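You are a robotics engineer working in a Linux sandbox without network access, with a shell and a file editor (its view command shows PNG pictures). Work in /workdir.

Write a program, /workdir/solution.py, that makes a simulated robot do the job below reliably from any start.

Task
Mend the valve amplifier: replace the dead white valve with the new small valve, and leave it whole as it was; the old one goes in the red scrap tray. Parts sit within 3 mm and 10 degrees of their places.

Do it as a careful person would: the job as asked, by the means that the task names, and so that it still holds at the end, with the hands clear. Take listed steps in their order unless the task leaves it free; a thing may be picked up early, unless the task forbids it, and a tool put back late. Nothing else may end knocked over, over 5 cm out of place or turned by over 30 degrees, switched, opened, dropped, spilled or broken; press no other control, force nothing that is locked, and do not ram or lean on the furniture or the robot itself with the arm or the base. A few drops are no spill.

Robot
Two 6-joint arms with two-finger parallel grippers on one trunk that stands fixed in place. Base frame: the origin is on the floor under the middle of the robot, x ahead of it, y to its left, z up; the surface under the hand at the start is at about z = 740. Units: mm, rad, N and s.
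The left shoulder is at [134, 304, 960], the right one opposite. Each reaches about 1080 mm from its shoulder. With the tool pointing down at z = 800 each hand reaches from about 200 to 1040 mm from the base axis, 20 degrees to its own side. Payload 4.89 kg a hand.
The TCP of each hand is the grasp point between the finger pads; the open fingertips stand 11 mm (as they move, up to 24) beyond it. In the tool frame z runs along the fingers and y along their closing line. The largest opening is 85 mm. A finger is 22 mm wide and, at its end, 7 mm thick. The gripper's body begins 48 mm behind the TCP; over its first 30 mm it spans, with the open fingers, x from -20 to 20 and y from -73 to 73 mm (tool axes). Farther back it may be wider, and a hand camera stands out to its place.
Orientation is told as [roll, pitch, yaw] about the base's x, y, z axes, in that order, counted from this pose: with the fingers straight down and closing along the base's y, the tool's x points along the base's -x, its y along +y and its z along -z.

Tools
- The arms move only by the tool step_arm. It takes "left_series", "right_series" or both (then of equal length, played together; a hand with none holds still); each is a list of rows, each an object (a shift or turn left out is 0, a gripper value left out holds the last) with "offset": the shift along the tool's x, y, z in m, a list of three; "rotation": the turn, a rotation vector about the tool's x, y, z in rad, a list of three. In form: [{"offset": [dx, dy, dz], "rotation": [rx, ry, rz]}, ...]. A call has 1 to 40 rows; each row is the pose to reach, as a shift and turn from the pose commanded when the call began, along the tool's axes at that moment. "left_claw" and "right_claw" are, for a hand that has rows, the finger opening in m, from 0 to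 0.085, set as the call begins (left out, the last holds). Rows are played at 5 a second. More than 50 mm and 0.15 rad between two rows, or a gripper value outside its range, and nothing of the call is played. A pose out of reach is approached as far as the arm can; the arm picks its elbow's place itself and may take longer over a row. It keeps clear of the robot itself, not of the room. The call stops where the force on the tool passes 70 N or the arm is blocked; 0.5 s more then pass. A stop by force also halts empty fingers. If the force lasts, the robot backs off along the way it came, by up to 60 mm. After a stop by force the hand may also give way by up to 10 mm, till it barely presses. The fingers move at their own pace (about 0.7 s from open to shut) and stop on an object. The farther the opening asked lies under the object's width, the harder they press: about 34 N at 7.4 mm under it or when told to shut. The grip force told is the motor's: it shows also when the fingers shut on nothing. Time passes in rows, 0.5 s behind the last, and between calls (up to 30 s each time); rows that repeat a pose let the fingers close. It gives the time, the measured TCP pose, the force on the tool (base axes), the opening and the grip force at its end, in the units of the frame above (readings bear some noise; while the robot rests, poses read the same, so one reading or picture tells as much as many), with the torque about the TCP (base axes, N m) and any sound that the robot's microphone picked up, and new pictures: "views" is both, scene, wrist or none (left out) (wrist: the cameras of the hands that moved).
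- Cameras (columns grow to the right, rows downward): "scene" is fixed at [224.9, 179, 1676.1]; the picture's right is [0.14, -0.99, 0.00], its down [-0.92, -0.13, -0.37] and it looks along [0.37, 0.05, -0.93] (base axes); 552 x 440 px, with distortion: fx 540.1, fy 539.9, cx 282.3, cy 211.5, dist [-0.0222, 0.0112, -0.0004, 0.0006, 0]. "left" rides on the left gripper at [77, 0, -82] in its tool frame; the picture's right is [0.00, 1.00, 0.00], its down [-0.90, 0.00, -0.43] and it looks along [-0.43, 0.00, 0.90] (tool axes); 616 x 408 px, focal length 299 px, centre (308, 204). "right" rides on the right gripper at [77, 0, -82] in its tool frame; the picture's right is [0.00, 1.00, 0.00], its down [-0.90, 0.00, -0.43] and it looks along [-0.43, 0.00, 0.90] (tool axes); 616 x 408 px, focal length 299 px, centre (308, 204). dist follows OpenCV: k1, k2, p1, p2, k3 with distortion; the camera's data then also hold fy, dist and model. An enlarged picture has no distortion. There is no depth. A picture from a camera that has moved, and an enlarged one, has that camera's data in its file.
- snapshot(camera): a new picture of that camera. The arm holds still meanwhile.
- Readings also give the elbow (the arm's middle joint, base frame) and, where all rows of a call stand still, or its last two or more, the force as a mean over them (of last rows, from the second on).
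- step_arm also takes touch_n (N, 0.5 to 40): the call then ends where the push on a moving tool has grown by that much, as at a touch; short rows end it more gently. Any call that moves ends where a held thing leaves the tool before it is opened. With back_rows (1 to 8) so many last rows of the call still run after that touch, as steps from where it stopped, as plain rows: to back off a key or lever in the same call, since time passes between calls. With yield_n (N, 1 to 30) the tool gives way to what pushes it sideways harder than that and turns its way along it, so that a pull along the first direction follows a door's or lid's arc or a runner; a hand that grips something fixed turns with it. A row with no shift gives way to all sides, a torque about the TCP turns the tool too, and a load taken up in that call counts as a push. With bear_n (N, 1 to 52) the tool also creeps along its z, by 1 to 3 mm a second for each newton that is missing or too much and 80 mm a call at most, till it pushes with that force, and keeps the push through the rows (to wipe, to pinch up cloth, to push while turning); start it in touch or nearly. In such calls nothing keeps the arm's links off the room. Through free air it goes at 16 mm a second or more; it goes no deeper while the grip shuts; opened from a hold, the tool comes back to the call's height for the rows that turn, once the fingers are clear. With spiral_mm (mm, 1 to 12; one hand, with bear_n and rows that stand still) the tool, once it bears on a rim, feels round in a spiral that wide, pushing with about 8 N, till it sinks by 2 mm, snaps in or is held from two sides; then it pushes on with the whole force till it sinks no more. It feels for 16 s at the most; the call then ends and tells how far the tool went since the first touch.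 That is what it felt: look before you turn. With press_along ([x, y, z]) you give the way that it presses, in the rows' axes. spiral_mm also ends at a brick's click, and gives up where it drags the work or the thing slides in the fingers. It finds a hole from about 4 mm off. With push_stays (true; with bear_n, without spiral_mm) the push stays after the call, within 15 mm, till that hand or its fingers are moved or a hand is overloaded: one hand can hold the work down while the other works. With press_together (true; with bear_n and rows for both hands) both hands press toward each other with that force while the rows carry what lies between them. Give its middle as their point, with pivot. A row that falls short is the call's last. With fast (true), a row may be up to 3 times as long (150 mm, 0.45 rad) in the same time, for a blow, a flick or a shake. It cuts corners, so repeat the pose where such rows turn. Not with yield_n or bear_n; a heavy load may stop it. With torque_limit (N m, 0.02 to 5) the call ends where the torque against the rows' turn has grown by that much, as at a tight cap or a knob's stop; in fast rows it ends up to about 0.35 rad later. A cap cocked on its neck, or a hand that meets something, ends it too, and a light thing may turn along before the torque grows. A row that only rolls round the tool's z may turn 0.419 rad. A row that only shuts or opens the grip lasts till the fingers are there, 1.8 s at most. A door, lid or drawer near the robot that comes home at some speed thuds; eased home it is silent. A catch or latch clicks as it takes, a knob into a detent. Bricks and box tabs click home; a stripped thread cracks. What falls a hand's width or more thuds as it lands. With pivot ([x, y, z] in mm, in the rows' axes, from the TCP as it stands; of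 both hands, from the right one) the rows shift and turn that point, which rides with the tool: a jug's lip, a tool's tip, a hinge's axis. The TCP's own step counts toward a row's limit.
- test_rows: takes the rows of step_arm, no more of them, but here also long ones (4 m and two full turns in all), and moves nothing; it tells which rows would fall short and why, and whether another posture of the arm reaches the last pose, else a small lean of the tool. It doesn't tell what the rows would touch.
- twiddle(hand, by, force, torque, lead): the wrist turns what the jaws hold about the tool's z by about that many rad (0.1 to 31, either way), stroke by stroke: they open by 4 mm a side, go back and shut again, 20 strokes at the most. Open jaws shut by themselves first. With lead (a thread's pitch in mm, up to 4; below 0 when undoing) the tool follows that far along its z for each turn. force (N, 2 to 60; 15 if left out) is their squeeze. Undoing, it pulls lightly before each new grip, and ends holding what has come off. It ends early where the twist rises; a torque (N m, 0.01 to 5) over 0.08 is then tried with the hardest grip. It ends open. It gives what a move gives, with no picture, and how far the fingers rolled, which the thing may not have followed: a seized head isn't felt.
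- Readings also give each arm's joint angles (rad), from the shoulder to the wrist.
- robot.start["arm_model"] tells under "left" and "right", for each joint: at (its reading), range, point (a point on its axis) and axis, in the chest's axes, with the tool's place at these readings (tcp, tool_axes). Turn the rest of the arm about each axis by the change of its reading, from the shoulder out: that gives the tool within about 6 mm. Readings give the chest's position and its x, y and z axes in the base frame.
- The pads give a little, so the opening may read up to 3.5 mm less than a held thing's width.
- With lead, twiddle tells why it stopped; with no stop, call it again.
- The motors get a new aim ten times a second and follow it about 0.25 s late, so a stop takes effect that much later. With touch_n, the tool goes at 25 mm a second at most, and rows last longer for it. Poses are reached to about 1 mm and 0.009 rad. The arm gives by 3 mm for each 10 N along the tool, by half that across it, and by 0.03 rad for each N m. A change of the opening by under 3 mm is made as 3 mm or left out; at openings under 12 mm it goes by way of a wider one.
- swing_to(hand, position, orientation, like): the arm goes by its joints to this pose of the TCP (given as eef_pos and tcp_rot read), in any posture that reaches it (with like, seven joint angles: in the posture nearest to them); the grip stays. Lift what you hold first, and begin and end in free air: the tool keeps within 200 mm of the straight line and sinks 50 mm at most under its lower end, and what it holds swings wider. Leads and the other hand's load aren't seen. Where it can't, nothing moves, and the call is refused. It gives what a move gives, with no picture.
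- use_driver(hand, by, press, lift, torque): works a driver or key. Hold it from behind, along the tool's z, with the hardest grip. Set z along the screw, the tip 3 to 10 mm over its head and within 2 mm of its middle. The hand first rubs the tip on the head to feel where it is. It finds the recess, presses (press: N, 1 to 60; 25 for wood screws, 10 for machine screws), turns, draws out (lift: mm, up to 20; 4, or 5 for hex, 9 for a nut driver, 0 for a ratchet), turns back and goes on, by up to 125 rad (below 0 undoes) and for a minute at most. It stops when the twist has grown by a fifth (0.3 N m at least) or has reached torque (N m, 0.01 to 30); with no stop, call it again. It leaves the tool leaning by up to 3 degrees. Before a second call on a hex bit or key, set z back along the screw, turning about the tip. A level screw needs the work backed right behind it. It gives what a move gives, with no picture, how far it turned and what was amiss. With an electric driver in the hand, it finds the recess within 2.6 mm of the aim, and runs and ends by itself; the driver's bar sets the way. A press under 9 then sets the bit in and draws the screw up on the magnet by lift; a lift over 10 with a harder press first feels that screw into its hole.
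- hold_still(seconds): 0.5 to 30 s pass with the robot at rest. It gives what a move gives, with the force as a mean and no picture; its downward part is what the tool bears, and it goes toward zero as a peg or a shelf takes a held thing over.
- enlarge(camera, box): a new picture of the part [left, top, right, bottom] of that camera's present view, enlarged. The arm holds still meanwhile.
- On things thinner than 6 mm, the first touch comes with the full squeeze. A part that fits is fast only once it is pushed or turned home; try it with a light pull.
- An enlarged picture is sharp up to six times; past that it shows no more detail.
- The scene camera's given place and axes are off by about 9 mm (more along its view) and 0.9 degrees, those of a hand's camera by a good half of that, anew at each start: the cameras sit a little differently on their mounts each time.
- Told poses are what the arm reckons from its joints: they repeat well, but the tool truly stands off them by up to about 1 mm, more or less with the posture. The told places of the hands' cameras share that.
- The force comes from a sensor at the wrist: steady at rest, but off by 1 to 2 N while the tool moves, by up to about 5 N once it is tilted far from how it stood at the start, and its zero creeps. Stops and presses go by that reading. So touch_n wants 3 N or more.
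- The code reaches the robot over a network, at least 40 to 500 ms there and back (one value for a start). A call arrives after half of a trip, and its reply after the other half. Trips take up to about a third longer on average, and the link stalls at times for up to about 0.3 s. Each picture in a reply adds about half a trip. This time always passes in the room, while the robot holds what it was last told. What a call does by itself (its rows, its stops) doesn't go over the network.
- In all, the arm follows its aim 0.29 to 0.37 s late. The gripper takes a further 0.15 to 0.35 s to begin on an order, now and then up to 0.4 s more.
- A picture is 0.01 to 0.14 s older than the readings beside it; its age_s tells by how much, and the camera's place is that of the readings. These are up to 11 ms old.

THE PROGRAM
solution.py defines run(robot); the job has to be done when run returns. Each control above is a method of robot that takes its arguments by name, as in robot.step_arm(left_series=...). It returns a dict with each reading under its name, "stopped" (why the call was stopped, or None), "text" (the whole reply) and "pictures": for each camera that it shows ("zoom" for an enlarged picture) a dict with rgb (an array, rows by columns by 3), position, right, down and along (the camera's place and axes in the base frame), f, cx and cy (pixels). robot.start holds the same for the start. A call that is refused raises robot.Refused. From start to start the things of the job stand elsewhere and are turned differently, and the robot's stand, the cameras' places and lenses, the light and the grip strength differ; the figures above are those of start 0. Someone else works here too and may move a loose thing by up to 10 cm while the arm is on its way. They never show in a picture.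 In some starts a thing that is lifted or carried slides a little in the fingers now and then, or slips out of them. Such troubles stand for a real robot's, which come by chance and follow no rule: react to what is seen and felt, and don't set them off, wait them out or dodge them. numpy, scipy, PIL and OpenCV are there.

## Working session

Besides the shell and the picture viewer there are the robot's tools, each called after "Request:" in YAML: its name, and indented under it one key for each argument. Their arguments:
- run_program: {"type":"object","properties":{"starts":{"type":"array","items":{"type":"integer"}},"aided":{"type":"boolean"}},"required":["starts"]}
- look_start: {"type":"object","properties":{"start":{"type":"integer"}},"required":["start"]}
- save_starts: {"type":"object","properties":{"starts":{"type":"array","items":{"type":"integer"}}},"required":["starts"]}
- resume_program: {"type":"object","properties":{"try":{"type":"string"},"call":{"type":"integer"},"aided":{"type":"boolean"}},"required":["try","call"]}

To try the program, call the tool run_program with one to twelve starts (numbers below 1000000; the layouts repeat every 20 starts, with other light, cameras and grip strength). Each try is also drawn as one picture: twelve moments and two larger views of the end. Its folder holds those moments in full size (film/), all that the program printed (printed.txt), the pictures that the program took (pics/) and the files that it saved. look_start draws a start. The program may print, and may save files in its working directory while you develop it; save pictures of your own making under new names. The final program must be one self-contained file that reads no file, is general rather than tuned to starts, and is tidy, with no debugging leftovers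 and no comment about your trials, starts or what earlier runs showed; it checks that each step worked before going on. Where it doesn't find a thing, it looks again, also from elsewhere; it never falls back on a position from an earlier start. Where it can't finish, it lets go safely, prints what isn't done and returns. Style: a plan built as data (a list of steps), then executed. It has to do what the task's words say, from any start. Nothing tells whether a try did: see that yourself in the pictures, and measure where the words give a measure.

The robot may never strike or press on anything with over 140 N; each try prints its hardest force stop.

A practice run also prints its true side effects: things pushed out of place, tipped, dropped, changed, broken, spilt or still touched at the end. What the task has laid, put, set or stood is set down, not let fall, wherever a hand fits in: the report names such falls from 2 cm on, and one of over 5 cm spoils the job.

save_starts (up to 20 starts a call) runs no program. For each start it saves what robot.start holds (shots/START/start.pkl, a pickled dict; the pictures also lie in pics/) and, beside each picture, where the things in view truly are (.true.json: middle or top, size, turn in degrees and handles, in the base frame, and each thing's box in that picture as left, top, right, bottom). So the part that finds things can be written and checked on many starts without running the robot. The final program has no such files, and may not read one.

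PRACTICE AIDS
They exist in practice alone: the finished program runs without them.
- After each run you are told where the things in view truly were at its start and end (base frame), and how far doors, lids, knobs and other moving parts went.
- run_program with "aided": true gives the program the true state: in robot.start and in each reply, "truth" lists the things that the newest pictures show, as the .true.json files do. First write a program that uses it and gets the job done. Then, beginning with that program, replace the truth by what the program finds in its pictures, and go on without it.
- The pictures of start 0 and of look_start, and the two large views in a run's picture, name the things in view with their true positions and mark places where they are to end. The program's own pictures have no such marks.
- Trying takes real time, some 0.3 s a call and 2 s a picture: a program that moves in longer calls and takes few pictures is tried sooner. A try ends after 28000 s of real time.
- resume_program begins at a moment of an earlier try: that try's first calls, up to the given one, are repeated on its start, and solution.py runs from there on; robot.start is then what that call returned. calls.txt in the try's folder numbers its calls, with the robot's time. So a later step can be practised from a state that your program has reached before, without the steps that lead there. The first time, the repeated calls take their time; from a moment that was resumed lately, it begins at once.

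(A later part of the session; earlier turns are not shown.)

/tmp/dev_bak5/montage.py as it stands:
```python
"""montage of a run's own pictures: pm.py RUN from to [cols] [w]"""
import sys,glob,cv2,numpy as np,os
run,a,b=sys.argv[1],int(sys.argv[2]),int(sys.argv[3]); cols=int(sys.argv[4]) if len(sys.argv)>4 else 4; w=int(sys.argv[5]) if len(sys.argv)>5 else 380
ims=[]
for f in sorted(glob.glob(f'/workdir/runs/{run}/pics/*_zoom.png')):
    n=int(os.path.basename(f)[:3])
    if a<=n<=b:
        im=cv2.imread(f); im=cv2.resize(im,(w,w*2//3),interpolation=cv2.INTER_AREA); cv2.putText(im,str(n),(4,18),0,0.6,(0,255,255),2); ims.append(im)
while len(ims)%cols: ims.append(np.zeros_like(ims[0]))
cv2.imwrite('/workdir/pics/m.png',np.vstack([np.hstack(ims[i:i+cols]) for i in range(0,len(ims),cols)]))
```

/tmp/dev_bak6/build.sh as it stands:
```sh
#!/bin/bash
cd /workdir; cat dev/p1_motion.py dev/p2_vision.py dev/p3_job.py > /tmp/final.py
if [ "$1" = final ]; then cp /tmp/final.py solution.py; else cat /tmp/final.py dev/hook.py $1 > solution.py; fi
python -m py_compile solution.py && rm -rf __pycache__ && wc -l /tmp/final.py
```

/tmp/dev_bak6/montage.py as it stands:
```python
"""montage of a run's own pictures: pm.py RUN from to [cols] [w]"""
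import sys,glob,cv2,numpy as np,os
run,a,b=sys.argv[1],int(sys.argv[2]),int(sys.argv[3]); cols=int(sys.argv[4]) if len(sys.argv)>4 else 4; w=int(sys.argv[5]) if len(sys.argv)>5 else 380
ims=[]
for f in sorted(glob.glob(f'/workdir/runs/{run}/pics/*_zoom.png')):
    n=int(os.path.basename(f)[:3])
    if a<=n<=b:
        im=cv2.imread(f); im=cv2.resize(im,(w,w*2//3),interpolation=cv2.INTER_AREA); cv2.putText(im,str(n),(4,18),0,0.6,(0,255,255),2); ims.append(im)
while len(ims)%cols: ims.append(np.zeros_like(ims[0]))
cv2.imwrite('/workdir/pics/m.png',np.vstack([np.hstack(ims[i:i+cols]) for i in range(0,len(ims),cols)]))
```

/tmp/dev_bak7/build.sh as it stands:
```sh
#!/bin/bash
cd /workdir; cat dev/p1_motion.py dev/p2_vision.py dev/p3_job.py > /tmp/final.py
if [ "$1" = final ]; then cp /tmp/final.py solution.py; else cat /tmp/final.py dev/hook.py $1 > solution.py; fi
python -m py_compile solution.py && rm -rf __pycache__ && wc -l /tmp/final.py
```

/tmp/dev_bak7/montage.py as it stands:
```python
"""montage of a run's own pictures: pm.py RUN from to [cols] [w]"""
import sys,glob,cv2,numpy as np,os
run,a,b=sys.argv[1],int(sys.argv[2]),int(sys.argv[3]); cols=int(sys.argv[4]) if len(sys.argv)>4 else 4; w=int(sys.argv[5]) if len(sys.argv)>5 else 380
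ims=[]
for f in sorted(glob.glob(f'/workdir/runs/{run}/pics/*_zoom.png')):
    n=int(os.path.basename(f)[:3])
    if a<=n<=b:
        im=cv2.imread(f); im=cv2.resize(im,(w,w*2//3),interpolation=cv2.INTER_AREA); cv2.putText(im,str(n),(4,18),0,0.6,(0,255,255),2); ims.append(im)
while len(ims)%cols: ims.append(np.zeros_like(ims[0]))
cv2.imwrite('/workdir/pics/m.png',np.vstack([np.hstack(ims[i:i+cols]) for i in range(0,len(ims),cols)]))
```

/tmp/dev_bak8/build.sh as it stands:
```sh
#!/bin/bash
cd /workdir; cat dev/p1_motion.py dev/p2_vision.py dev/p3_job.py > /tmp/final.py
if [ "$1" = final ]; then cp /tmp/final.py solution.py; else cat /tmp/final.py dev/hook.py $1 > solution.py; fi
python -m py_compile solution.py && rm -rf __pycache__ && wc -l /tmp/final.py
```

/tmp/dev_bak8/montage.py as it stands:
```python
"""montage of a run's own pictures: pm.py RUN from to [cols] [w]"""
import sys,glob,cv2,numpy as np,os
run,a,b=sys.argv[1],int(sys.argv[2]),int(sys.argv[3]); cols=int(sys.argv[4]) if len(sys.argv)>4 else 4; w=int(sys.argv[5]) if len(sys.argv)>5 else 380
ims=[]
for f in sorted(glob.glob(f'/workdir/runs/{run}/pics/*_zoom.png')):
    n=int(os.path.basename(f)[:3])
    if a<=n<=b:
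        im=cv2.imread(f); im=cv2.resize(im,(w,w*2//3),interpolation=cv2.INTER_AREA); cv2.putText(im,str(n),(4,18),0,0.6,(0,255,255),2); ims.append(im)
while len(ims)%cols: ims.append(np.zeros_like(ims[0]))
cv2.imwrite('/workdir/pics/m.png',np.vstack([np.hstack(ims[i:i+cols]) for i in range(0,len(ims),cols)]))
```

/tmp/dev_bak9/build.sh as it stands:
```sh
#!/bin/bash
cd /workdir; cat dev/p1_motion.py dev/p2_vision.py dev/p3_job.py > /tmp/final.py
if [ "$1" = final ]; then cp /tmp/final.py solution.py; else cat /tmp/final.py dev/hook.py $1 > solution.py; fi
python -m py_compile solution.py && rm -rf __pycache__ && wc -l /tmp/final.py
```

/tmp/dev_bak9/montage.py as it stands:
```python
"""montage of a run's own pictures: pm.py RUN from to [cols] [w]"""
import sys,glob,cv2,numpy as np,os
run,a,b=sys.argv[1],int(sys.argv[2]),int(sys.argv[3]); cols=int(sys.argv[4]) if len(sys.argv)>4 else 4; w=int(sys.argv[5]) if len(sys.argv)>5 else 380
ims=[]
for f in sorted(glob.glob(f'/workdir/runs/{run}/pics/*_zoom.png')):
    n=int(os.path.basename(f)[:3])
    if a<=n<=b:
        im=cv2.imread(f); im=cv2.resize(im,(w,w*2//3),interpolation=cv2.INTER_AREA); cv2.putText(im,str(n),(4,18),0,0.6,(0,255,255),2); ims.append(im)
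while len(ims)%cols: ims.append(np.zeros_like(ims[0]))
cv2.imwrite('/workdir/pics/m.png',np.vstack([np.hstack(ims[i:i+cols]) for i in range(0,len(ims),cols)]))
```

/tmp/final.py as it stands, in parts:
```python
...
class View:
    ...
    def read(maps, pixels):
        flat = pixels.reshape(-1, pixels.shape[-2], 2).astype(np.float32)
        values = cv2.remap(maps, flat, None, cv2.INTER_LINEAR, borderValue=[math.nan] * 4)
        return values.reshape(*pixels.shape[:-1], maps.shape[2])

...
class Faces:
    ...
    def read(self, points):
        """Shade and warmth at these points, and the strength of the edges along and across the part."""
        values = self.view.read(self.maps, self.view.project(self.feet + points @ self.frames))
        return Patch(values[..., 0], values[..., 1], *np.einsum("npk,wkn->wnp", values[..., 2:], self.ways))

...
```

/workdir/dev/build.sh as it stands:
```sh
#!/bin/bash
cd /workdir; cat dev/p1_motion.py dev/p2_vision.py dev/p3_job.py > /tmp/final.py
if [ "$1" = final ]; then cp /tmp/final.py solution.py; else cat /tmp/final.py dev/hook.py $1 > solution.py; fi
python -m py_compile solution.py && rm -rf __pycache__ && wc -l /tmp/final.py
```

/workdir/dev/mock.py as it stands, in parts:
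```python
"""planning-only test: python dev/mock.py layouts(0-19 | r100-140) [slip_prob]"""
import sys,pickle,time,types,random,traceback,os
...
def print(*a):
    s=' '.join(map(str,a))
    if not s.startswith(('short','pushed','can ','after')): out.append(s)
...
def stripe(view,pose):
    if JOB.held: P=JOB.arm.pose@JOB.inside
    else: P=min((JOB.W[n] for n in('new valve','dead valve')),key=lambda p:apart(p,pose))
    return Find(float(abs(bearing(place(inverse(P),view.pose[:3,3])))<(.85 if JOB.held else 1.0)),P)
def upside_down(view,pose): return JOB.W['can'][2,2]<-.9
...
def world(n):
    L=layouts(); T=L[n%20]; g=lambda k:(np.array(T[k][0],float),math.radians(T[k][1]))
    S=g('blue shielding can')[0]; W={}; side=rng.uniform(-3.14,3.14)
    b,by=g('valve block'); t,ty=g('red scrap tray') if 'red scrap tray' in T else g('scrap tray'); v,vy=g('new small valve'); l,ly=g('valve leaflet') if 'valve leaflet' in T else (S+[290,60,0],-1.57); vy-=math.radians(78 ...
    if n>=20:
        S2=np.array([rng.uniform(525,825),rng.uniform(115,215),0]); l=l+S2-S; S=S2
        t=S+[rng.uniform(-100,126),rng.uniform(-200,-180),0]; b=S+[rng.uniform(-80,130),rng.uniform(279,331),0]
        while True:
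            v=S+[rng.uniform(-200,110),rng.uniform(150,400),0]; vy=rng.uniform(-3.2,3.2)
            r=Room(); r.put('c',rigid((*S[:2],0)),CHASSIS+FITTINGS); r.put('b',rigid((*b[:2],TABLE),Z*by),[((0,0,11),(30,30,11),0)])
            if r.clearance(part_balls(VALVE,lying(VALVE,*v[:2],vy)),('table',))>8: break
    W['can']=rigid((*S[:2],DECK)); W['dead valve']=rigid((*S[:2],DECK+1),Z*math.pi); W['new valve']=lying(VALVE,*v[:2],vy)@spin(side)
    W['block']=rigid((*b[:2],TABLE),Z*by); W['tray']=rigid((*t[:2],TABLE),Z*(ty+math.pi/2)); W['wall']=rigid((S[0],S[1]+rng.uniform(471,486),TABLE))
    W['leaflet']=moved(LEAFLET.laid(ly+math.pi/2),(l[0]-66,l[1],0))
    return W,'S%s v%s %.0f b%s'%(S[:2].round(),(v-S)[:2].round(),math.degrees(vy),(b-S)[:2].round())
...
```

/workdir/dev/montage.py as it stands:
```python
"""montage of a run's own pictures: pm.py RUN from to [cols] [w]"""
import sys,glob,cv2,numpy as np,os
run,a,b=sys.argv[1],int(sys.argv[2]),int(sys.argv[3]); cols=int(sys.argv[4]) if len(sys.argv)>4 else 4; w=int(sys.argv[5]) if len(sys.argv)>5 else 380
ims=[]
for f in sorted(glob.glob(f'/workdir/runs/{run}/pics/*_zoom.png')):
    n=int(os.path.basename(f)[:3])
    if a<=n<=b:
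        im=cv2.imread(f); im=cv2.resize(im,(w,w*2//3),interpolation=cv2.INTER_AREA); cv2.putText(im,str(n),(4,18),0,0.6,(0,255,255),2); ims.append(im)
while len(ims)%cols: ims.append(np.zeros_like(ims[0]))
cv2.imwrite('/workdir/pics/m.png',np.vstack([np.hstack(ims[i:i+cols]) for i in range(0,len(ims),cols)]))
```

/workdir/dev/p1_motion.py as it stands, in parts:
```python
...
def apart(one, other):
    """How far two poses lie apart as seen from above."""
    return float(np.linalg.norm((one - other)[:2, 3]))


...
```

```bash
cd /workdir && python - <<'E'
import re
s=open('dev/mock.py').read()
s=s.replace("b=S+[rng.uniform(-80,130),rng.uniform(279,331),0]","b=S+([rng.uniform(-20,130),rng.uniform(272,284),0] if os.environ.get('TIGHT') else [rng.uniform(-80,130),rng.uniform(279,331),0])")
s=s.replace("(.85 if JOB.held else 1.0)","(.85 if JOB.held else 0.3 if os.environ.get('DIM') and JOB.cur and JOB.old.where=='tray' and apart(pose,JOB.socket)>50 else 1.0)")
open('dev/mock.py','w').write(s)
E
echo TIGHT; TIGHT=1 timeout 280 dev/mk 200-219 220-239; echo DIM; DIM=1 TIGHT=1 timeout 280 dev/mk 240-251 252-263
```

```text
TIGHT
DIM
241 ok S[751. 150.] v[-117.  238.] -133 b[ 15. 280.] calls 107 cpu 9 c90/0 d40/1 n40/0 n90/0 n90/0 c90/0 ['the new valve could not be lined up with the key']
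242 ok S[674. 211.] v[-121.  202.] 39 b[ 96. 272.] calls 122 cpu 21 c90/0 d40/1 n0/0 n33/1 n90/0 n90/0 c90/0 ['the new valve could not be lined up with the key']
243 ok S[683. 157.] v[-86. 228.] 65 b[ 19. 272.] calls 121 cpu 12 c90/0 d40/2 n0/2 n40/0 n90/0 n90/0 c90/0 ['the new valve could not be lined up with the key']
244 ok S[762. 183.] v[ 26. 358.] -83 b[-10. 273.] calls 121 cpu 11 c90/0 d40/1 n12/0 n40/0 n90/0 n90/0 c90/0 ['the new valve could not be lined up with the key']
247 ok S[531. 202.] v[-197.  199.] 142 b[ 73. 274.] calls 145 cpu 12 c90/0 d40/1 n-12/0 n40/0 n90/0 n90/0 n90/0 c90/0 ['the new valve could not be lined up with the key']
248 ok S[742. 195.] v[-173.  303.] -144 b[ 83. 276.] calls 124 cpu 13 c90/0 d40/1 n40/0 n90/0 n90/0 n90/0 c90/0 ['the new valve could not be lined up with the key']
259 ok S[690. 159.] v[ 77. 292.] 107 b[ 15. 273.] calls 121 cpu 11 c90/0 d40/2 n-12/3 n40/0 n90/0 n90/0 c90/0 ['the new valve could not be lined up with the key']
262 ok S[685. 162.] v[-23. 385.] 108 b[ 14. 272.] calls 116 cpu 11 c90/0 d40/1 n-36/0 n47/0 n90/0 n90/0 c90/0 ['the new valve could not be lined up with the key']
263 ok S[773. 212.] v[-122.  304.] 47 b[ 71. 281.] calls 121 cpu 18 c90/0 d33/2 n0/0 n40/0 n90/0 n90/0 c90/0 ['the new valve could not be lined up with the key']
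```

```bash
cd /workdir && dev/build.sh final && python -m pyflakes solution.py 2>&1 | head; grep -n "open(\|truth\|pickle" solution.py | head
```

```text
1875 /tmp/final.py
python3.13: No module named pyflakes
```

Request:
run_program:
  starts: [305,310,311,312,313,314,315,316,317,318,319,325]
  aided: false

```text
start 305: the program ran to its end; ended at 394 s after 172 calls; force stops 0; side effects: none; picture: runs/041_start305/film.png
truly, at the start (base frame, mm): big power valve middle [675.0, 232.0, 848.0], turned -90.0 degrees; big power valve middle [675.0, 292.0, 848.0], turned -90.0 degrees; new small valve middle [771.0, 514.0, 756.0], turned 62.0 degrees; blue shielding can middle [675.0, 115.0, 841.0], turned -90.0 degrees; dead white valve middle [675.0, 115.0, 839.0], turned -90.0 degrees; scrap tray top [674.0, -74.0, 744.0], turned -84.0 degrees; red scrap tray middle [674.0, -74.0, 756.0], turned -84.0 degrees; red jack plug middle [644.0, -211.0, 747.0], turned 179.0 degrees; yellow jack plug middle [688.0, -193.0, 747.0], turned 179.0 degrees; green jack plug middle [732.0, -209.0, 747.0], turned 179.0 degrees; valve block middle [757.0, 397.0, 751.0], turned -119.0 degrees
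truly, at the end (base frame, mm): big power valve middle [675.0, 232.0, 848.0], turned -90.0 degrees; big power valve middle [675.0, 292.0, 848.0], turned -90.0 degrees; new small valve middle [675.0, 115.0, 839.0], turned -90.0 degrees; blue shielding can middle [675.0, 115.0, 841.0], turned -90.0 degrees; dead white valve middle [673.0, -68.0, 760.0], turned 100.0 degrees; scrap tray top [674.0, -74.0, 744.0], turned -84.0 degrees; valve amplifier chassis middle [706.0, 170.0, 803.0], turned -90.0 degrees; valve block middle [757.0, 397.0, 751.0], turned -119.0 degrees; red jack plug middle [644.0, -211.0, 747.0], turned 179.0 degrees
The valve is replaced.

start 310: the program ran to its end; ended at 351 s after 160 calls; force stops 0; side effects: none; picture: runs/041_start310/film.png
truly, at the start (base frame, mm): big power valve middle [825.0, 232.0, 848.0], turned -90.0 degrees; big power valve middle [825.0, 292.0, 848.0], turned -90.0 degrees; new small valve middle [679.0, 409.0, 756.0], turned 68.0 degrees; blue shielding can middle [825.0, 115.0, 841.0], turned -90.0 degrees; dead white valve middle [825.0, 115.0, 839.0], turned -90.0 degrees; scrap tray top [822.0, -74.0, 744.0], turned -78.0 degrees; red jack plug middle [794.0, -211.0, 747.0], turned 179.0 degrees; red scrap tray middle [822.0, -74.0, 756.0], turned -78.0 degrees
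truly, at the end (base frame, mm): big power valve middle [825.0, 232.0, 848.0], turned -90.0 degrees; big power valve middle [825.0, 292.0, 848.0], turned -90.0 degrees; new small valve middle [825.0, 115.0, 839.0], turned -90.0 degrees; blue shielding can middle [825.0, 115.0, 841.0], turned -90.0 degrees; dead white valve middle [820.0, -67.0, 760.0], turned 107.0 degrees; scrap tray top [822.0, -74.0, 744.0], turned -78.0 degrees; valve amplifier chassis middle [856.0, 170.0, 803.0], turned -90.0 degrees; valve block middle [912.0, 426.0, 751.0], turned -60.0 degrees
The valve is replaced.

start 311: the program ran to its end; ended at 381 s after 174 calls; force stops 0; side effects: none; picture: runs/041_start311/film.png
truly, at the start (base frame, mm): big power valve middle [725.0, 232.0, 848.0], turned -90.0 degrees; big power valve middle [725.0, 292.0, 848.0], turned -90.0 degrees; new small valve middle [576.0, 373.0, 756.0], turned 111.0 degrees; blue shielding can middle [725.0, 115.0, 841.0], turned -90.0 degrees; dead white valve middle [725.0, 115.0, 839.0], turned -90.0 degrees; scrap tray top [756.0, -72.0, 744.0], turned -82.0 degrees; valve block middle [685.0, 394.0, 751.0], turned -96.0 degrees; red jack plug middle [694.0, -211.0, 747.0], turned 179.0 degrees; yellow jack plug middle [738.0, -193.0, 747.0], turned 179.0 degrees; red scrap tray middle [756.0, -72.0, 756.0], turned -82.0 degrees; green jack plug middle [782.0, -209.0, 747.0], turned 179.0 degrees; valve amplifier chassis middle [756.0, 170.0, 803.0], turned -90.0 degrees; purple jack plug middle [826.0, -199.0, 747.0], turned 179.0 degrees
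truly, at the end (base frame, mm): big power valve middle [725.0, 232.0, 848.0], turned -90.0 degrees; big power valve middle [725.0, 292.0, 848.0], turned -90.0 degrees; new small valve middle [725.0, 115.0, 839.0], turned -90.0 degrees; blue shielding can middle [725.0, 115.0, 841.0], turned -90.0 degrees; dead white valve middle [756.0, -64.0, 760.0], turned 100.0 degrees; scrap tray top [756.0, -72.0, 744.0], turned -82.0 degrees; valve block middle [685.0, 394.0, 751.0], turned -96.0 degrees; valve amplifier chassis middle [756.0, 170.0, 803.0], turned -90.0 degrees
The valve is replaced.

start 312: the program ran to its end; ended at 376 s after 163 calls; force stops 0; side effects: none; picture: runs/041_start312/film.png
truly, at the start (base frame, mm): big power valve middle [625.0, 282.0, 848.0], turned -90.0 degrees; big power valve middle [625.0, 342.0, 848.0], turned -90.0 degrees; new small valve middle [499.0, 335.0, 756.0], turned 179.0 degrees; blue shielding can middle [625.0, 165.0, 841.0], turned -90.0 degrees; dead white valve middle [625.0, 165.0, 839.0], turned -90.0 degrees; scrap tray top [751.0, -29.0, 744.0], turned -77.0 degrees; red jack plug middle [594.0, -161.0, 747.0], turned 179.0 degrees; yellow jack plug middle [638.0, -143.0, 747.0], turned 179.0 degrees; green jack plug middle [682.0, -159.0, 747.0], turned 179.0 degrees; red scrap tray middle [751.0, -29.0, 756.0], turned -77.0 degrees; purple jack plug middle [726.0, -149.0, 747.0], turned 179.0 degrees; valve block middle [663.0, 467.0, 751.0], turned -70.0 degrees; valve amplifier chassis middle [656.0, 220.0, 803.0], turned -90.0 degrees
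truly, at the end (base frame, mm): big power valve middle [625.0, 282.0, 848.0], turned -90.0 degrees; big power valve middle [625.0, 342.0, 848.0], turned -90.0 degrees; new small valve middle [625.0, 165.0, 839.0], turned -91.0 degrees; blue shielding can middle [625.0, 165.0, 841.0], turned -91.0 degrees; dead white valve middle [751.0, -29.0, 760.0], turned 106.0 degrees; scrap tray top [751.0, -29.0, 744.0], turned -77.0 degrees; valve block middle [663.0, 467.0, 751.0], turned -70.0 degrees; valve amplifier chassis middle [656.0, 220.0, 803.0], turned -90.0 degrees; red jack plug middle [594.0, -161.0, 747.0], turned 179.0 degrees
The valve is replaced.

start 313: the program ran to its end; ended at 413 s after 173 calls; force stops 0; side effects: none; picture: runs/041_start313/film.png
truly, at the start (base frame, mm): big power valve middle [625.0, 282.0, 848.0], turned -90.0 degrees; big power valve middle [625.0, 342.0, 848.0], turned -90.0 degrees; new small valve middle [729.0, 496.0, 756.0], turned -3.0 degrees; blue shielding can middle [625.0, 165.0, 841.0], turned -90.0 degrees; dead white valve middle [625.0, 165.0, 839.0], turned -90.0 degrees; scrap tray top [612.0, -18.0, 744.0], turned -93.0 degrees; red scrap tray middle [612.0, -18.0, 756.0], turned -93.0 degrees; red jack plug middle [594.0, -161.0, 747.0], turned 179.0 degrees; yellow jack plug middle [638.0, -143.0, 747.0], turned 179.0 degrees; green jack plug middle [682.0, -159.0, 747.0], turned 179.0 degrees; valve block middle [639.0, 444.0, 751.0], turned -72.0 degrees; purple jack plug middle [726.0, -149.0, 747.0], turned 179.0 degrees; valve amplifier chassis middle [656.0, 220.0, 803.0], turned -90.0 degrees
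truly, at the end (base frame, mm): big power valve middle [625.0, 282.0, 848.0], turned -90.0 degrees; big power valve middle [625.0, 342.0, 848.0], turned -90.0 degrees; new small valve middle [625.0, 165.0, 839.0], turned -90.0 degrees; blue shielding can middle [625.0, 165.0, 841.0], turned -90.0 degrees; dead white valve middle [611.0, -9.0, 760.0], turned 88.0 degrees; scrap tray top [612.0, -18.0, 744.0], turned -93.0 degrees; valve block middle [639.0, 444.0, 751.0], turned -72.0 degrees; valve amplifier chassis middle [656.0, 220.0, 803.0], turned -90.0 degrees; red jack plug middle [594.0, -161.0, 747.0], turned 179.0 degrees
The valve is replaced.

start 314: the program ran to its end; ended at 353 s after 157 calls; force stops 0; side effects: none; picture: runs/041_start314/film.png
truly, at the start (base frame, mm): big power valve middle [725.0, 232.0, 848.0], turned -90.0 degrees; big power valve middle [725.0, 292.0, 848.0], turned -90.0 degrees; new small valve middle [922.0, 460.0, 756.0], turned -9.0 degrees; blue shielding can middle [725.0, 115.0, 841.0], turned -90.0 degrees; dead white valve middle [725.0, 115.0, 839.0], turned -90.0 degrees; scrap tray top [626.0, -87.0, 744.0], turned -83.0 degrees; red scrap tray middle [626.0, -87.0, 756.0], turned -83.0 degrees; red jack plug middle [694.0, -211.0, 747.0], turned 179.0 degrees; valve block middle [730.0, 446.0, 751.0], turned -113.0 degrees; yellow jack plug middle [738.0, -193.0, 747.0], turned 179.0 degrees; valve amplifier chassis middle [756.0, 170.0, 803.0], turned -90.0 degrees; green jack plug middle [782.0, -209.0, 747.0], turned 179.0 degrees
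truly, at the end (base frame, mm): big power valve middle [725.0, 232.0, 848.0], turned -90.0 degrees; big power valve middle [725.0, 292.0, 848.0], turned -90.0 degrees; new small valve middle [725.0, 115.0, 839.0], turned -93.0 degrees; blue shielding can middle [725.0, 115.0, 841.0], turned -90.0 degrees; dead white valve middle [627.0, -83.0, 760.0], turned 100.0 degrees; scrap tray top [626.0, -87.0, 744.0], turned -83.0 degrees; valve block middle [730.0, 446.0, 751.0], turned -113.0 degrees; valve amplifier chassis middle [756.0, 170.0, 803.0], turned -90.0 degrees
The valve is replaced.

start 315: the program ran to its end; ended at 1498 s after 620 calls; force stops 0; side effects: valve shield on the floor; picture: runs/041_start315/film.png
truly, at the start (base frame, mm): big power valve middle [625.0, 232.0, 848.0], turned -90.0 degrees; big power valve middle [625.0, 292.0, 848.0], turned -90.0 degrees; new small valve middle [534.0, 455.0, 756.0], turned 133.0 degrees; blue shielding can middle [625.0, 115.0, 841.0], turned -90.0 degrees; dead white valve middle [625.0, 115.0, 839.0], turned -90.0 degrees; scrap tray top [620.0, -64.0, 744.0], turned -87.0 degrees; red scrap tray middle [620.0, -64.0, 756.0], turned -87.0 degrees; valve block middle [565.0, 407.0, 751.0], turned -115.0 degrees; valve amplifier chassis middle [656.0, 170.0, 803.0], turned -90.0 degrees; yellow jack plug middle [638.0, -193.0, 747.0], turned 179.0 degrees; red jack plug middle [594.0, -211.0, 747.0], turned 179.0 degrees; green jack plug middle [682.0, -209.0, 747.0], turned 179.0 degrees; purple jack plug middle [726.0, -199.0, 747.0], turned 179.0 degrees; valve leaflet middle [938.0, 237.0, 873.0], turned -78.0 degrees
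truly, at the end (base frame, mm): big power valve middle [625.0, 232.0, 848.0], turned -90.0 degrees; big power valve middle [625.0, 292.0, 848.0], turned -90.0 degrees; new small valve middle [625.0, 115.0, 839.0], turned -90.0 degrees; blue shielding can middle [478.0, 142.0, 21.0], turned 4.0 degrees; dead white valve middle [619.0, -56.0, 760.0], turned 95.0 degrees; scrap tray top [620.0, -64.0, 744.0], turned -87.0 degrees; valve leaflet middle [938.0, 237.0, 873.0], turned -78.0 degrees; valve block middle [565.0, 407.0, 751.0], turned -115.0 degrees; valve amplifier chassis middle [656.0, 170.0, 803.0], turned -90.0 degrees; red jack plug middle [594.0, -211.0, 747.0], turned 179.0 degrees; yellow jack plug middle [638.0, -193.0, 747.0], turned 179.0 degrees
put the can back on: the can has slipped out of the fingers
put the can back on: the can is not to be seen
put the can back on: the can is not to be seen
put the can back on: the can is not to be seen
put the can back on: the can is not to be seen
put the can back on: the can is not to be seen
put the can back on: the can is not to be seen
put the can back on: the can is not to be seen
put the can back on: the can is not to be seen
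put the can back on: the can is not to be seen
Not done: put the can back on; see that the dead valve is still in the tray; draw the hand back

start 316: the program ran to its end; ended at 348 s after 154 calls; force stops 0; side effects: none; picture: runs/041_start316/film.png
truly, at the start (base frame, mm): big power valve middle [625.0, 232.0, 848.0], turned -90.0 degrees; big power valve middle [625.0, 292.0, 848.0], turned -90.0 degrees; new small valve middle [629.0, 505.0, 756.0], turned -4.0 degrees; blue shielding can middle [625.0, 115.0, 841.0], turned -90.0 degrees; dead white valve middle [625.0, 115.0, 839.0], turned -90.0 degrees; scrap tray top [641.0, -76.0, 744.0], turned -85.0 degrees; red scrap tray middle [641.0, -76.0, 756.0], turned -85.0 degrees; yellow jack plug middle [638.0, -193.0, 747.0], turned 179.0 degrees; red jack plug middle [594.0, -211.0, 747.0], turned 179.0 degrees; valve amplifier chassis middle [656.0, 170.0, 803.0], turned -90.0 degrees; green jack plug middle [682.0, -209.0, 747.0], turned 179.0 degrees; purple jack plug middle [726.0, -199.0, 747.0], turned 179.0 degrees
truly, at the end (base frame, mm): big power valve middle [625.0, 232.0, 848.0], turned -90.0 degrees; big power valve middle [625.0, 292.0, 848.0], turned -90.0 degrees; new small valve middle [625.0, 115.0, 839.0], turned -91.0 degrees; blue shielding can middle [625.0, 115.0, 841.0], turned -90.0 degrees; dead white valve middle [640.0, -68.0, 760.0], turned 98.0 degrees; scrap tray top [641.0, -76.0, 744.0], turned -85.0 degrees; valve block middle [672.0, 398.0, 751.0], turned -54.0 degrees; valve amplifier chassis middle [656.0, 170.0, 803.0], turned -90.0 degrees; red jack plug middle [594.0, -211.0, 747.0], turned 179.0 degrees; yellow jack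 plug middle [638.0, -193.0, 747.0], turned 179.0 degrees
The valve is replaced.

start 317: the program ran to its end; ended at 321 s after 151 calls; force stops 0; side effects: none; picture: runs/041_start317/film.png
truly, at the start (base frame, mm): big power valve middle [725.0, 232.0, 848.0], turned -90.0 degrees; big power valve middle [725.0, 292.0, 848.0], turned -90.0 degrees; new small valve middle [672.0, 457.0, 756.0], turned -98.0 degrees; blue shielding can middle [725.0, 115.0, 841.0], turned -90.0 degrees; dead white valve middle [725.0, 115.0, 839.0], turned -90.0 degrees; scrap tray top [778.0, -87.0, 744.0], turned -83.0 degrees; red jack plug middle [694.0, -211.0, 747.0], turned 179.0 degrees; red scrap tray middle [778.0, -87.0, 756.0], turned -83.0 degrees; yellow jack plug middle [738.0, -193.0, 747.0], turned 179.0 degrees; green jack plug middle [782.0, -209.0, 747.0], turned 179.0 degrees; valve amplifier chassis middle [756.0, 170.0, 803.0], turned -90.0 degrees; purple jack plug middle [826.0, -199.0, 747.0], turned 179.0 degrees
truly, at the end (base frame, mm): big power valve middle [725.0, 232.0, 848.0], turned -90.0 degrees; big power valve middle [725.0, 292.0, 848.0], turned -90.0 degrees; new small valve middle [725.0, 115.0, 839.0], turned -91.0 degrees; blue shielding can middle [725.0, 115.0, 841.0], turned -90.0 degrees; dead white valve middle [776.0, -79.0, 760.0], turned 102.0 degrees; scrap tray top [778.0, -87.0, 744.0], turned -83.0 degrees; valve amplifier chassis middle [756.0, 170.0, 803.0], turned -90.0 degrees; valve block middle [826.0, 417.0, 751.0], turned -87.0 degrees
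The valve is replaced.

start 318: the program ran to its end; ended at 380 s after 174 calls; force stops 0; side effects: none; picture: runs/041_start318/film.png
truly, at the start (base frame, mm): big power valve middle [525.0, 232.0, 848.0], turned -90.0 degrees; big power valve middle [525.0, 292.0, 848.0], turned -90.0 degrees; new small valve middle [466.0, 395.0, 756.0], turned 148.0 degrees; blue shielding can middle [525.0, 115.0, 841.0], turned -90.0 degrees; dead white valve middle [525.0, 115.0, 839.0], turned -90.0 degrees; scrap tray top [643.0, -70.0, 744.0], turned -88.0 degrees; red scrap tray middle [643.0, -70.0, 756.0], turned -88.0 degrees; valve amplifier chassis middle [556.0, 170.0, 803.0], turned -90.0 degrees; yellow jack plug middle [538.0, -193.0, 747.0], turned 179.0 degrees; green jack plug middle [582.0, -209.0, 747.0], turned 179.0 degrees; purple jack plug middle [626.0, -199.0, 747.0], turned 179.0 degrees; valve block middle [575.0, 395.0, 751.0], turned -97.0 degrees; red jack plug middle [494.0, -211.0, 747.0], turned 179.0 degrees; valve leaflet middle [801.0, 240.0, 873.0], turned -87.0 degrees
truly, at the end (base frame, mm): big power valve middle [525.0, 232.0, 848.0], turned -90.0 degrees; big power valve middle [525.0, 292.0, 848.0], turned -90.0 degrees; new small valve middle [525.0, 115.0, 839.0], turned -91.0 degrees; blue shielding can middle [525.0, 115.0, 841.0], turned -90.0 degrees; dead white valve middle [644.0, -60.0, 760.0], turned 93.0 degrees; scrap tray top [643.0, -70.0, 744.0], turned -88.0 degrees; red jack plug middle [494.0, -211.0, 747.0], turned 179.0 degrees; valve amplifier chassis middle [556.0, 170.0, 803.0], turned -90.0 degrees; valve block middle [575.0, 395.0, 751.0], turned -97.0 degrees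; yellow jack plug middle [538.0, -193.0, 747.0], turned 179.0 degrees; green jack plug middle [582.0, -209.0, 747.0], turned 179.0 degrees; purple jack plug middle [626.0, -199.0, 747.0], turned 179.0 degrees
The valve is replaced.

start 319: the program ran to its end; ended at 420 s after 181 calls; force stops 0; side effects: none; picture: runs/041_start319/film.png
truly, at the start (base frame, mm): big power valve middle [725.0, 232.0, 848.0], turned -90.0 degrees; big power valve middle [725.0, 292.0, 848.0], turned -90.0 degrees; new small valve middle [596.0, 266.0, 756.0], turned 169.0 degrees; blue shielding can middle [725.0, 115.0, 841.0], turned -90.0 degrees; dead white valve middle [725.0, 115.0, 839.0], turned -90.0 degrees; scrap tray top [717.0, -82.0, 744.0], turned -89.0 degrees; valve block middle [756.0, 435.0, 751.0], turned -89.0 degrees; valve amplifier chassis middle [756.0, 170.0, 803.0], turned -90.0 degrees; red scrap tray middle [717.0, -82.0, 756.0], turned -89.0 degrees; red jack plug middle [694.0, -211.0, 747.0], turned 179.0 degrees; yellow jack plug middle [738.0, -193.0, 747.0], turned 179.0 degrees; valve leaflet middle [975.0, 193.0, 873.0], turned -89.0 degrees; green jack plug middle [782.0, -209.0, 747.0], turned 179.0 degrees
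truly, at the end (base frame, mm): big power valve middle [725.0, 232.0, 848.0], turned -90.0 degrees; big power valve middle [725.0, 292.0, 848.0], turned -90.0 degrees; new small valve middle [725.0, 115.0, 839.0], turned -91.0 degrees; blue shielding can middle [725.0, 115.0, 841.0], turned -90.0 degrees; dead white valve middle [718.0, -82.0, 760.0], turned 92.0 degrees; scrap tray top [717.0, -82.0, 744.0], turned -89.0 degrees; valve block middle [756.0, 435.0, 751.0], turned -89.0 degrees; valve amplifier chassis middle [756.0, 170.0, 803.0], turned -90.0 degrees
The valve is replaced.

start 325: the program ran to its end; ended at 362 s after 178 calls; force stops 0; side effects: none; picture: runs/041_start325/film.png
truly, at the start (base frame, mm): big power valve middle [675.0, 232.0, 848.0], turned -90.0 degrees; big power valve middle [675.0, 292.0, 848.0], turned -90.0 degrees; new small valve middle [771.0, 514.0, 756.0], turned 62.0 degrees; blue shielding can middle [675.0, 115.0, 841.0], turned -90.0 degrees; dead white valve middle [675.0, 115.0, 839.0], turned -90.0 degrees; scrap tray top [674.0, -74.0, 744.0], turned -84.0 degrees; red scrap tray middle [674.0, -74.0, 756.0], turned -84.0 degrees; red jack plug middle [644.0, -211.0, 747.0], turned 179.0 degrees; yellow jack plug middle [688.0, -193.0, 747.0], turned 179.0 degrees; green jack plug middle [732.0, -209.0, 747.0], turned 179.0 degrees; purple jack plug middle [776.0, -199.0, 747.0], turned 179.0 degrees; valve amplifier chassis middle [706.0, 170.0, 803.0], turned -90.0 degrees; valve block middle [757.0, 397.0, 751.0], turned -119.0 degrees
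truly, at the end (base frame, mm): big power valve middle [675.0, 232.0, 848.0], turned -90.0 degrees; big power valve middle [675.0, 292.0, 848.0], turned -90.0 degrees; new small valve middle [675.0, 115.0, 839.0], turned -90.0 degrees; blue shielding can middle [675.0, 115.0, 841.0], turned -91.0 degrees; dead white valve middle [675.0, -75.0, 760.0], turned 99.0 degrees; scrap tray top [674.0, -74.0, 744.0], turned -84.0 degrees; valve amplifier chassis middle [706.0, 170.0, 803.0], turned -90.0 degrees; valve block middle [757.0, 397.0, 751.0], turned -119.0 degrees; red jack plug middle [644.0, -211.0, 747.0], turned 179.0 degrees
The valve is replaced.
```

```bash
cd /workdir && python - <<'E'
import json,glob,os,numpy as np
for f in sorted(glob.glob('runs/041_start315/pics/*_zoom.json')):
    n=int(os.path.basename(f)[:3])
    if 140<=n<=200:
        d=json.load(open(f)); print(n,np.round(d['position']).astype(int).tolist(),end=' | ')
E
echo; sed -n 128,160p runs/041_start315/calls.txt | tr '\n' ';'; python dev/montage.py 041_start315 152 192 5 300
```

```text
141 [459, 388, 904] | 143 [668, 371, 904] | 146 [465, 458, 900] | 148 [545, 481, 948] | 152 [546, 482, 892] | 154 [546, 482, 922] | 157 [548, 116, 970] | 158 [548, 116, 970] | 160 [548, 120, 960] | 161 [548, 120, 960] | 163 [549, 120, 960] | 164 [549, 120, 960] | 172 [517, 115, 952] | 174 [399, 160, 946] | 178 [398, 160, 889] | 180 [398, 160, 919] | 185 [567, 151, 1034] | 187 [579, 206, 1034] | 189 [436, 206, 1034] | 192 [718, 234, 1034] | 194 [579, -64, 1035] | 196 [434, -64, 1034] | 198 [666, -65, 1041] | 
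128 284.7 s enlarge;129 285.3 s enlarge;130 287.2 s step_arm;131 287.2 s enlarge;132 288.2 s enlarge;133 290.1 s step_arm;134 290.1 s enlarge;135 290.9 s enlarge;136 292.7 s step_arm;137 295.3 s step_arm;138 297.3 s step_arm;139 300.3 s step_arm;140 302.4 s step_arm;141 304.1 s step_arm;142 304.2 s enlarge;143 306.4 s step_arm;144 306.4 s enlarge;145 307.8 s step_arm;146 310.3 s step_arm;147 312.3 s step_arm;148 312.4 s enlarge;149 315.1 s step_arm;150 315.2 s enlarge;151 318.0 s step_arm;152 319.9 s step_arm;153 321.9 s step_arm;154 322.0 s enlarge;155 327.0 s step_arm;156 327.1 s enlarge;157 331.4 s step_arm;158 331.5 s enlarge;159 337.2 s step_arm;160 337.3 s enlarge;
```

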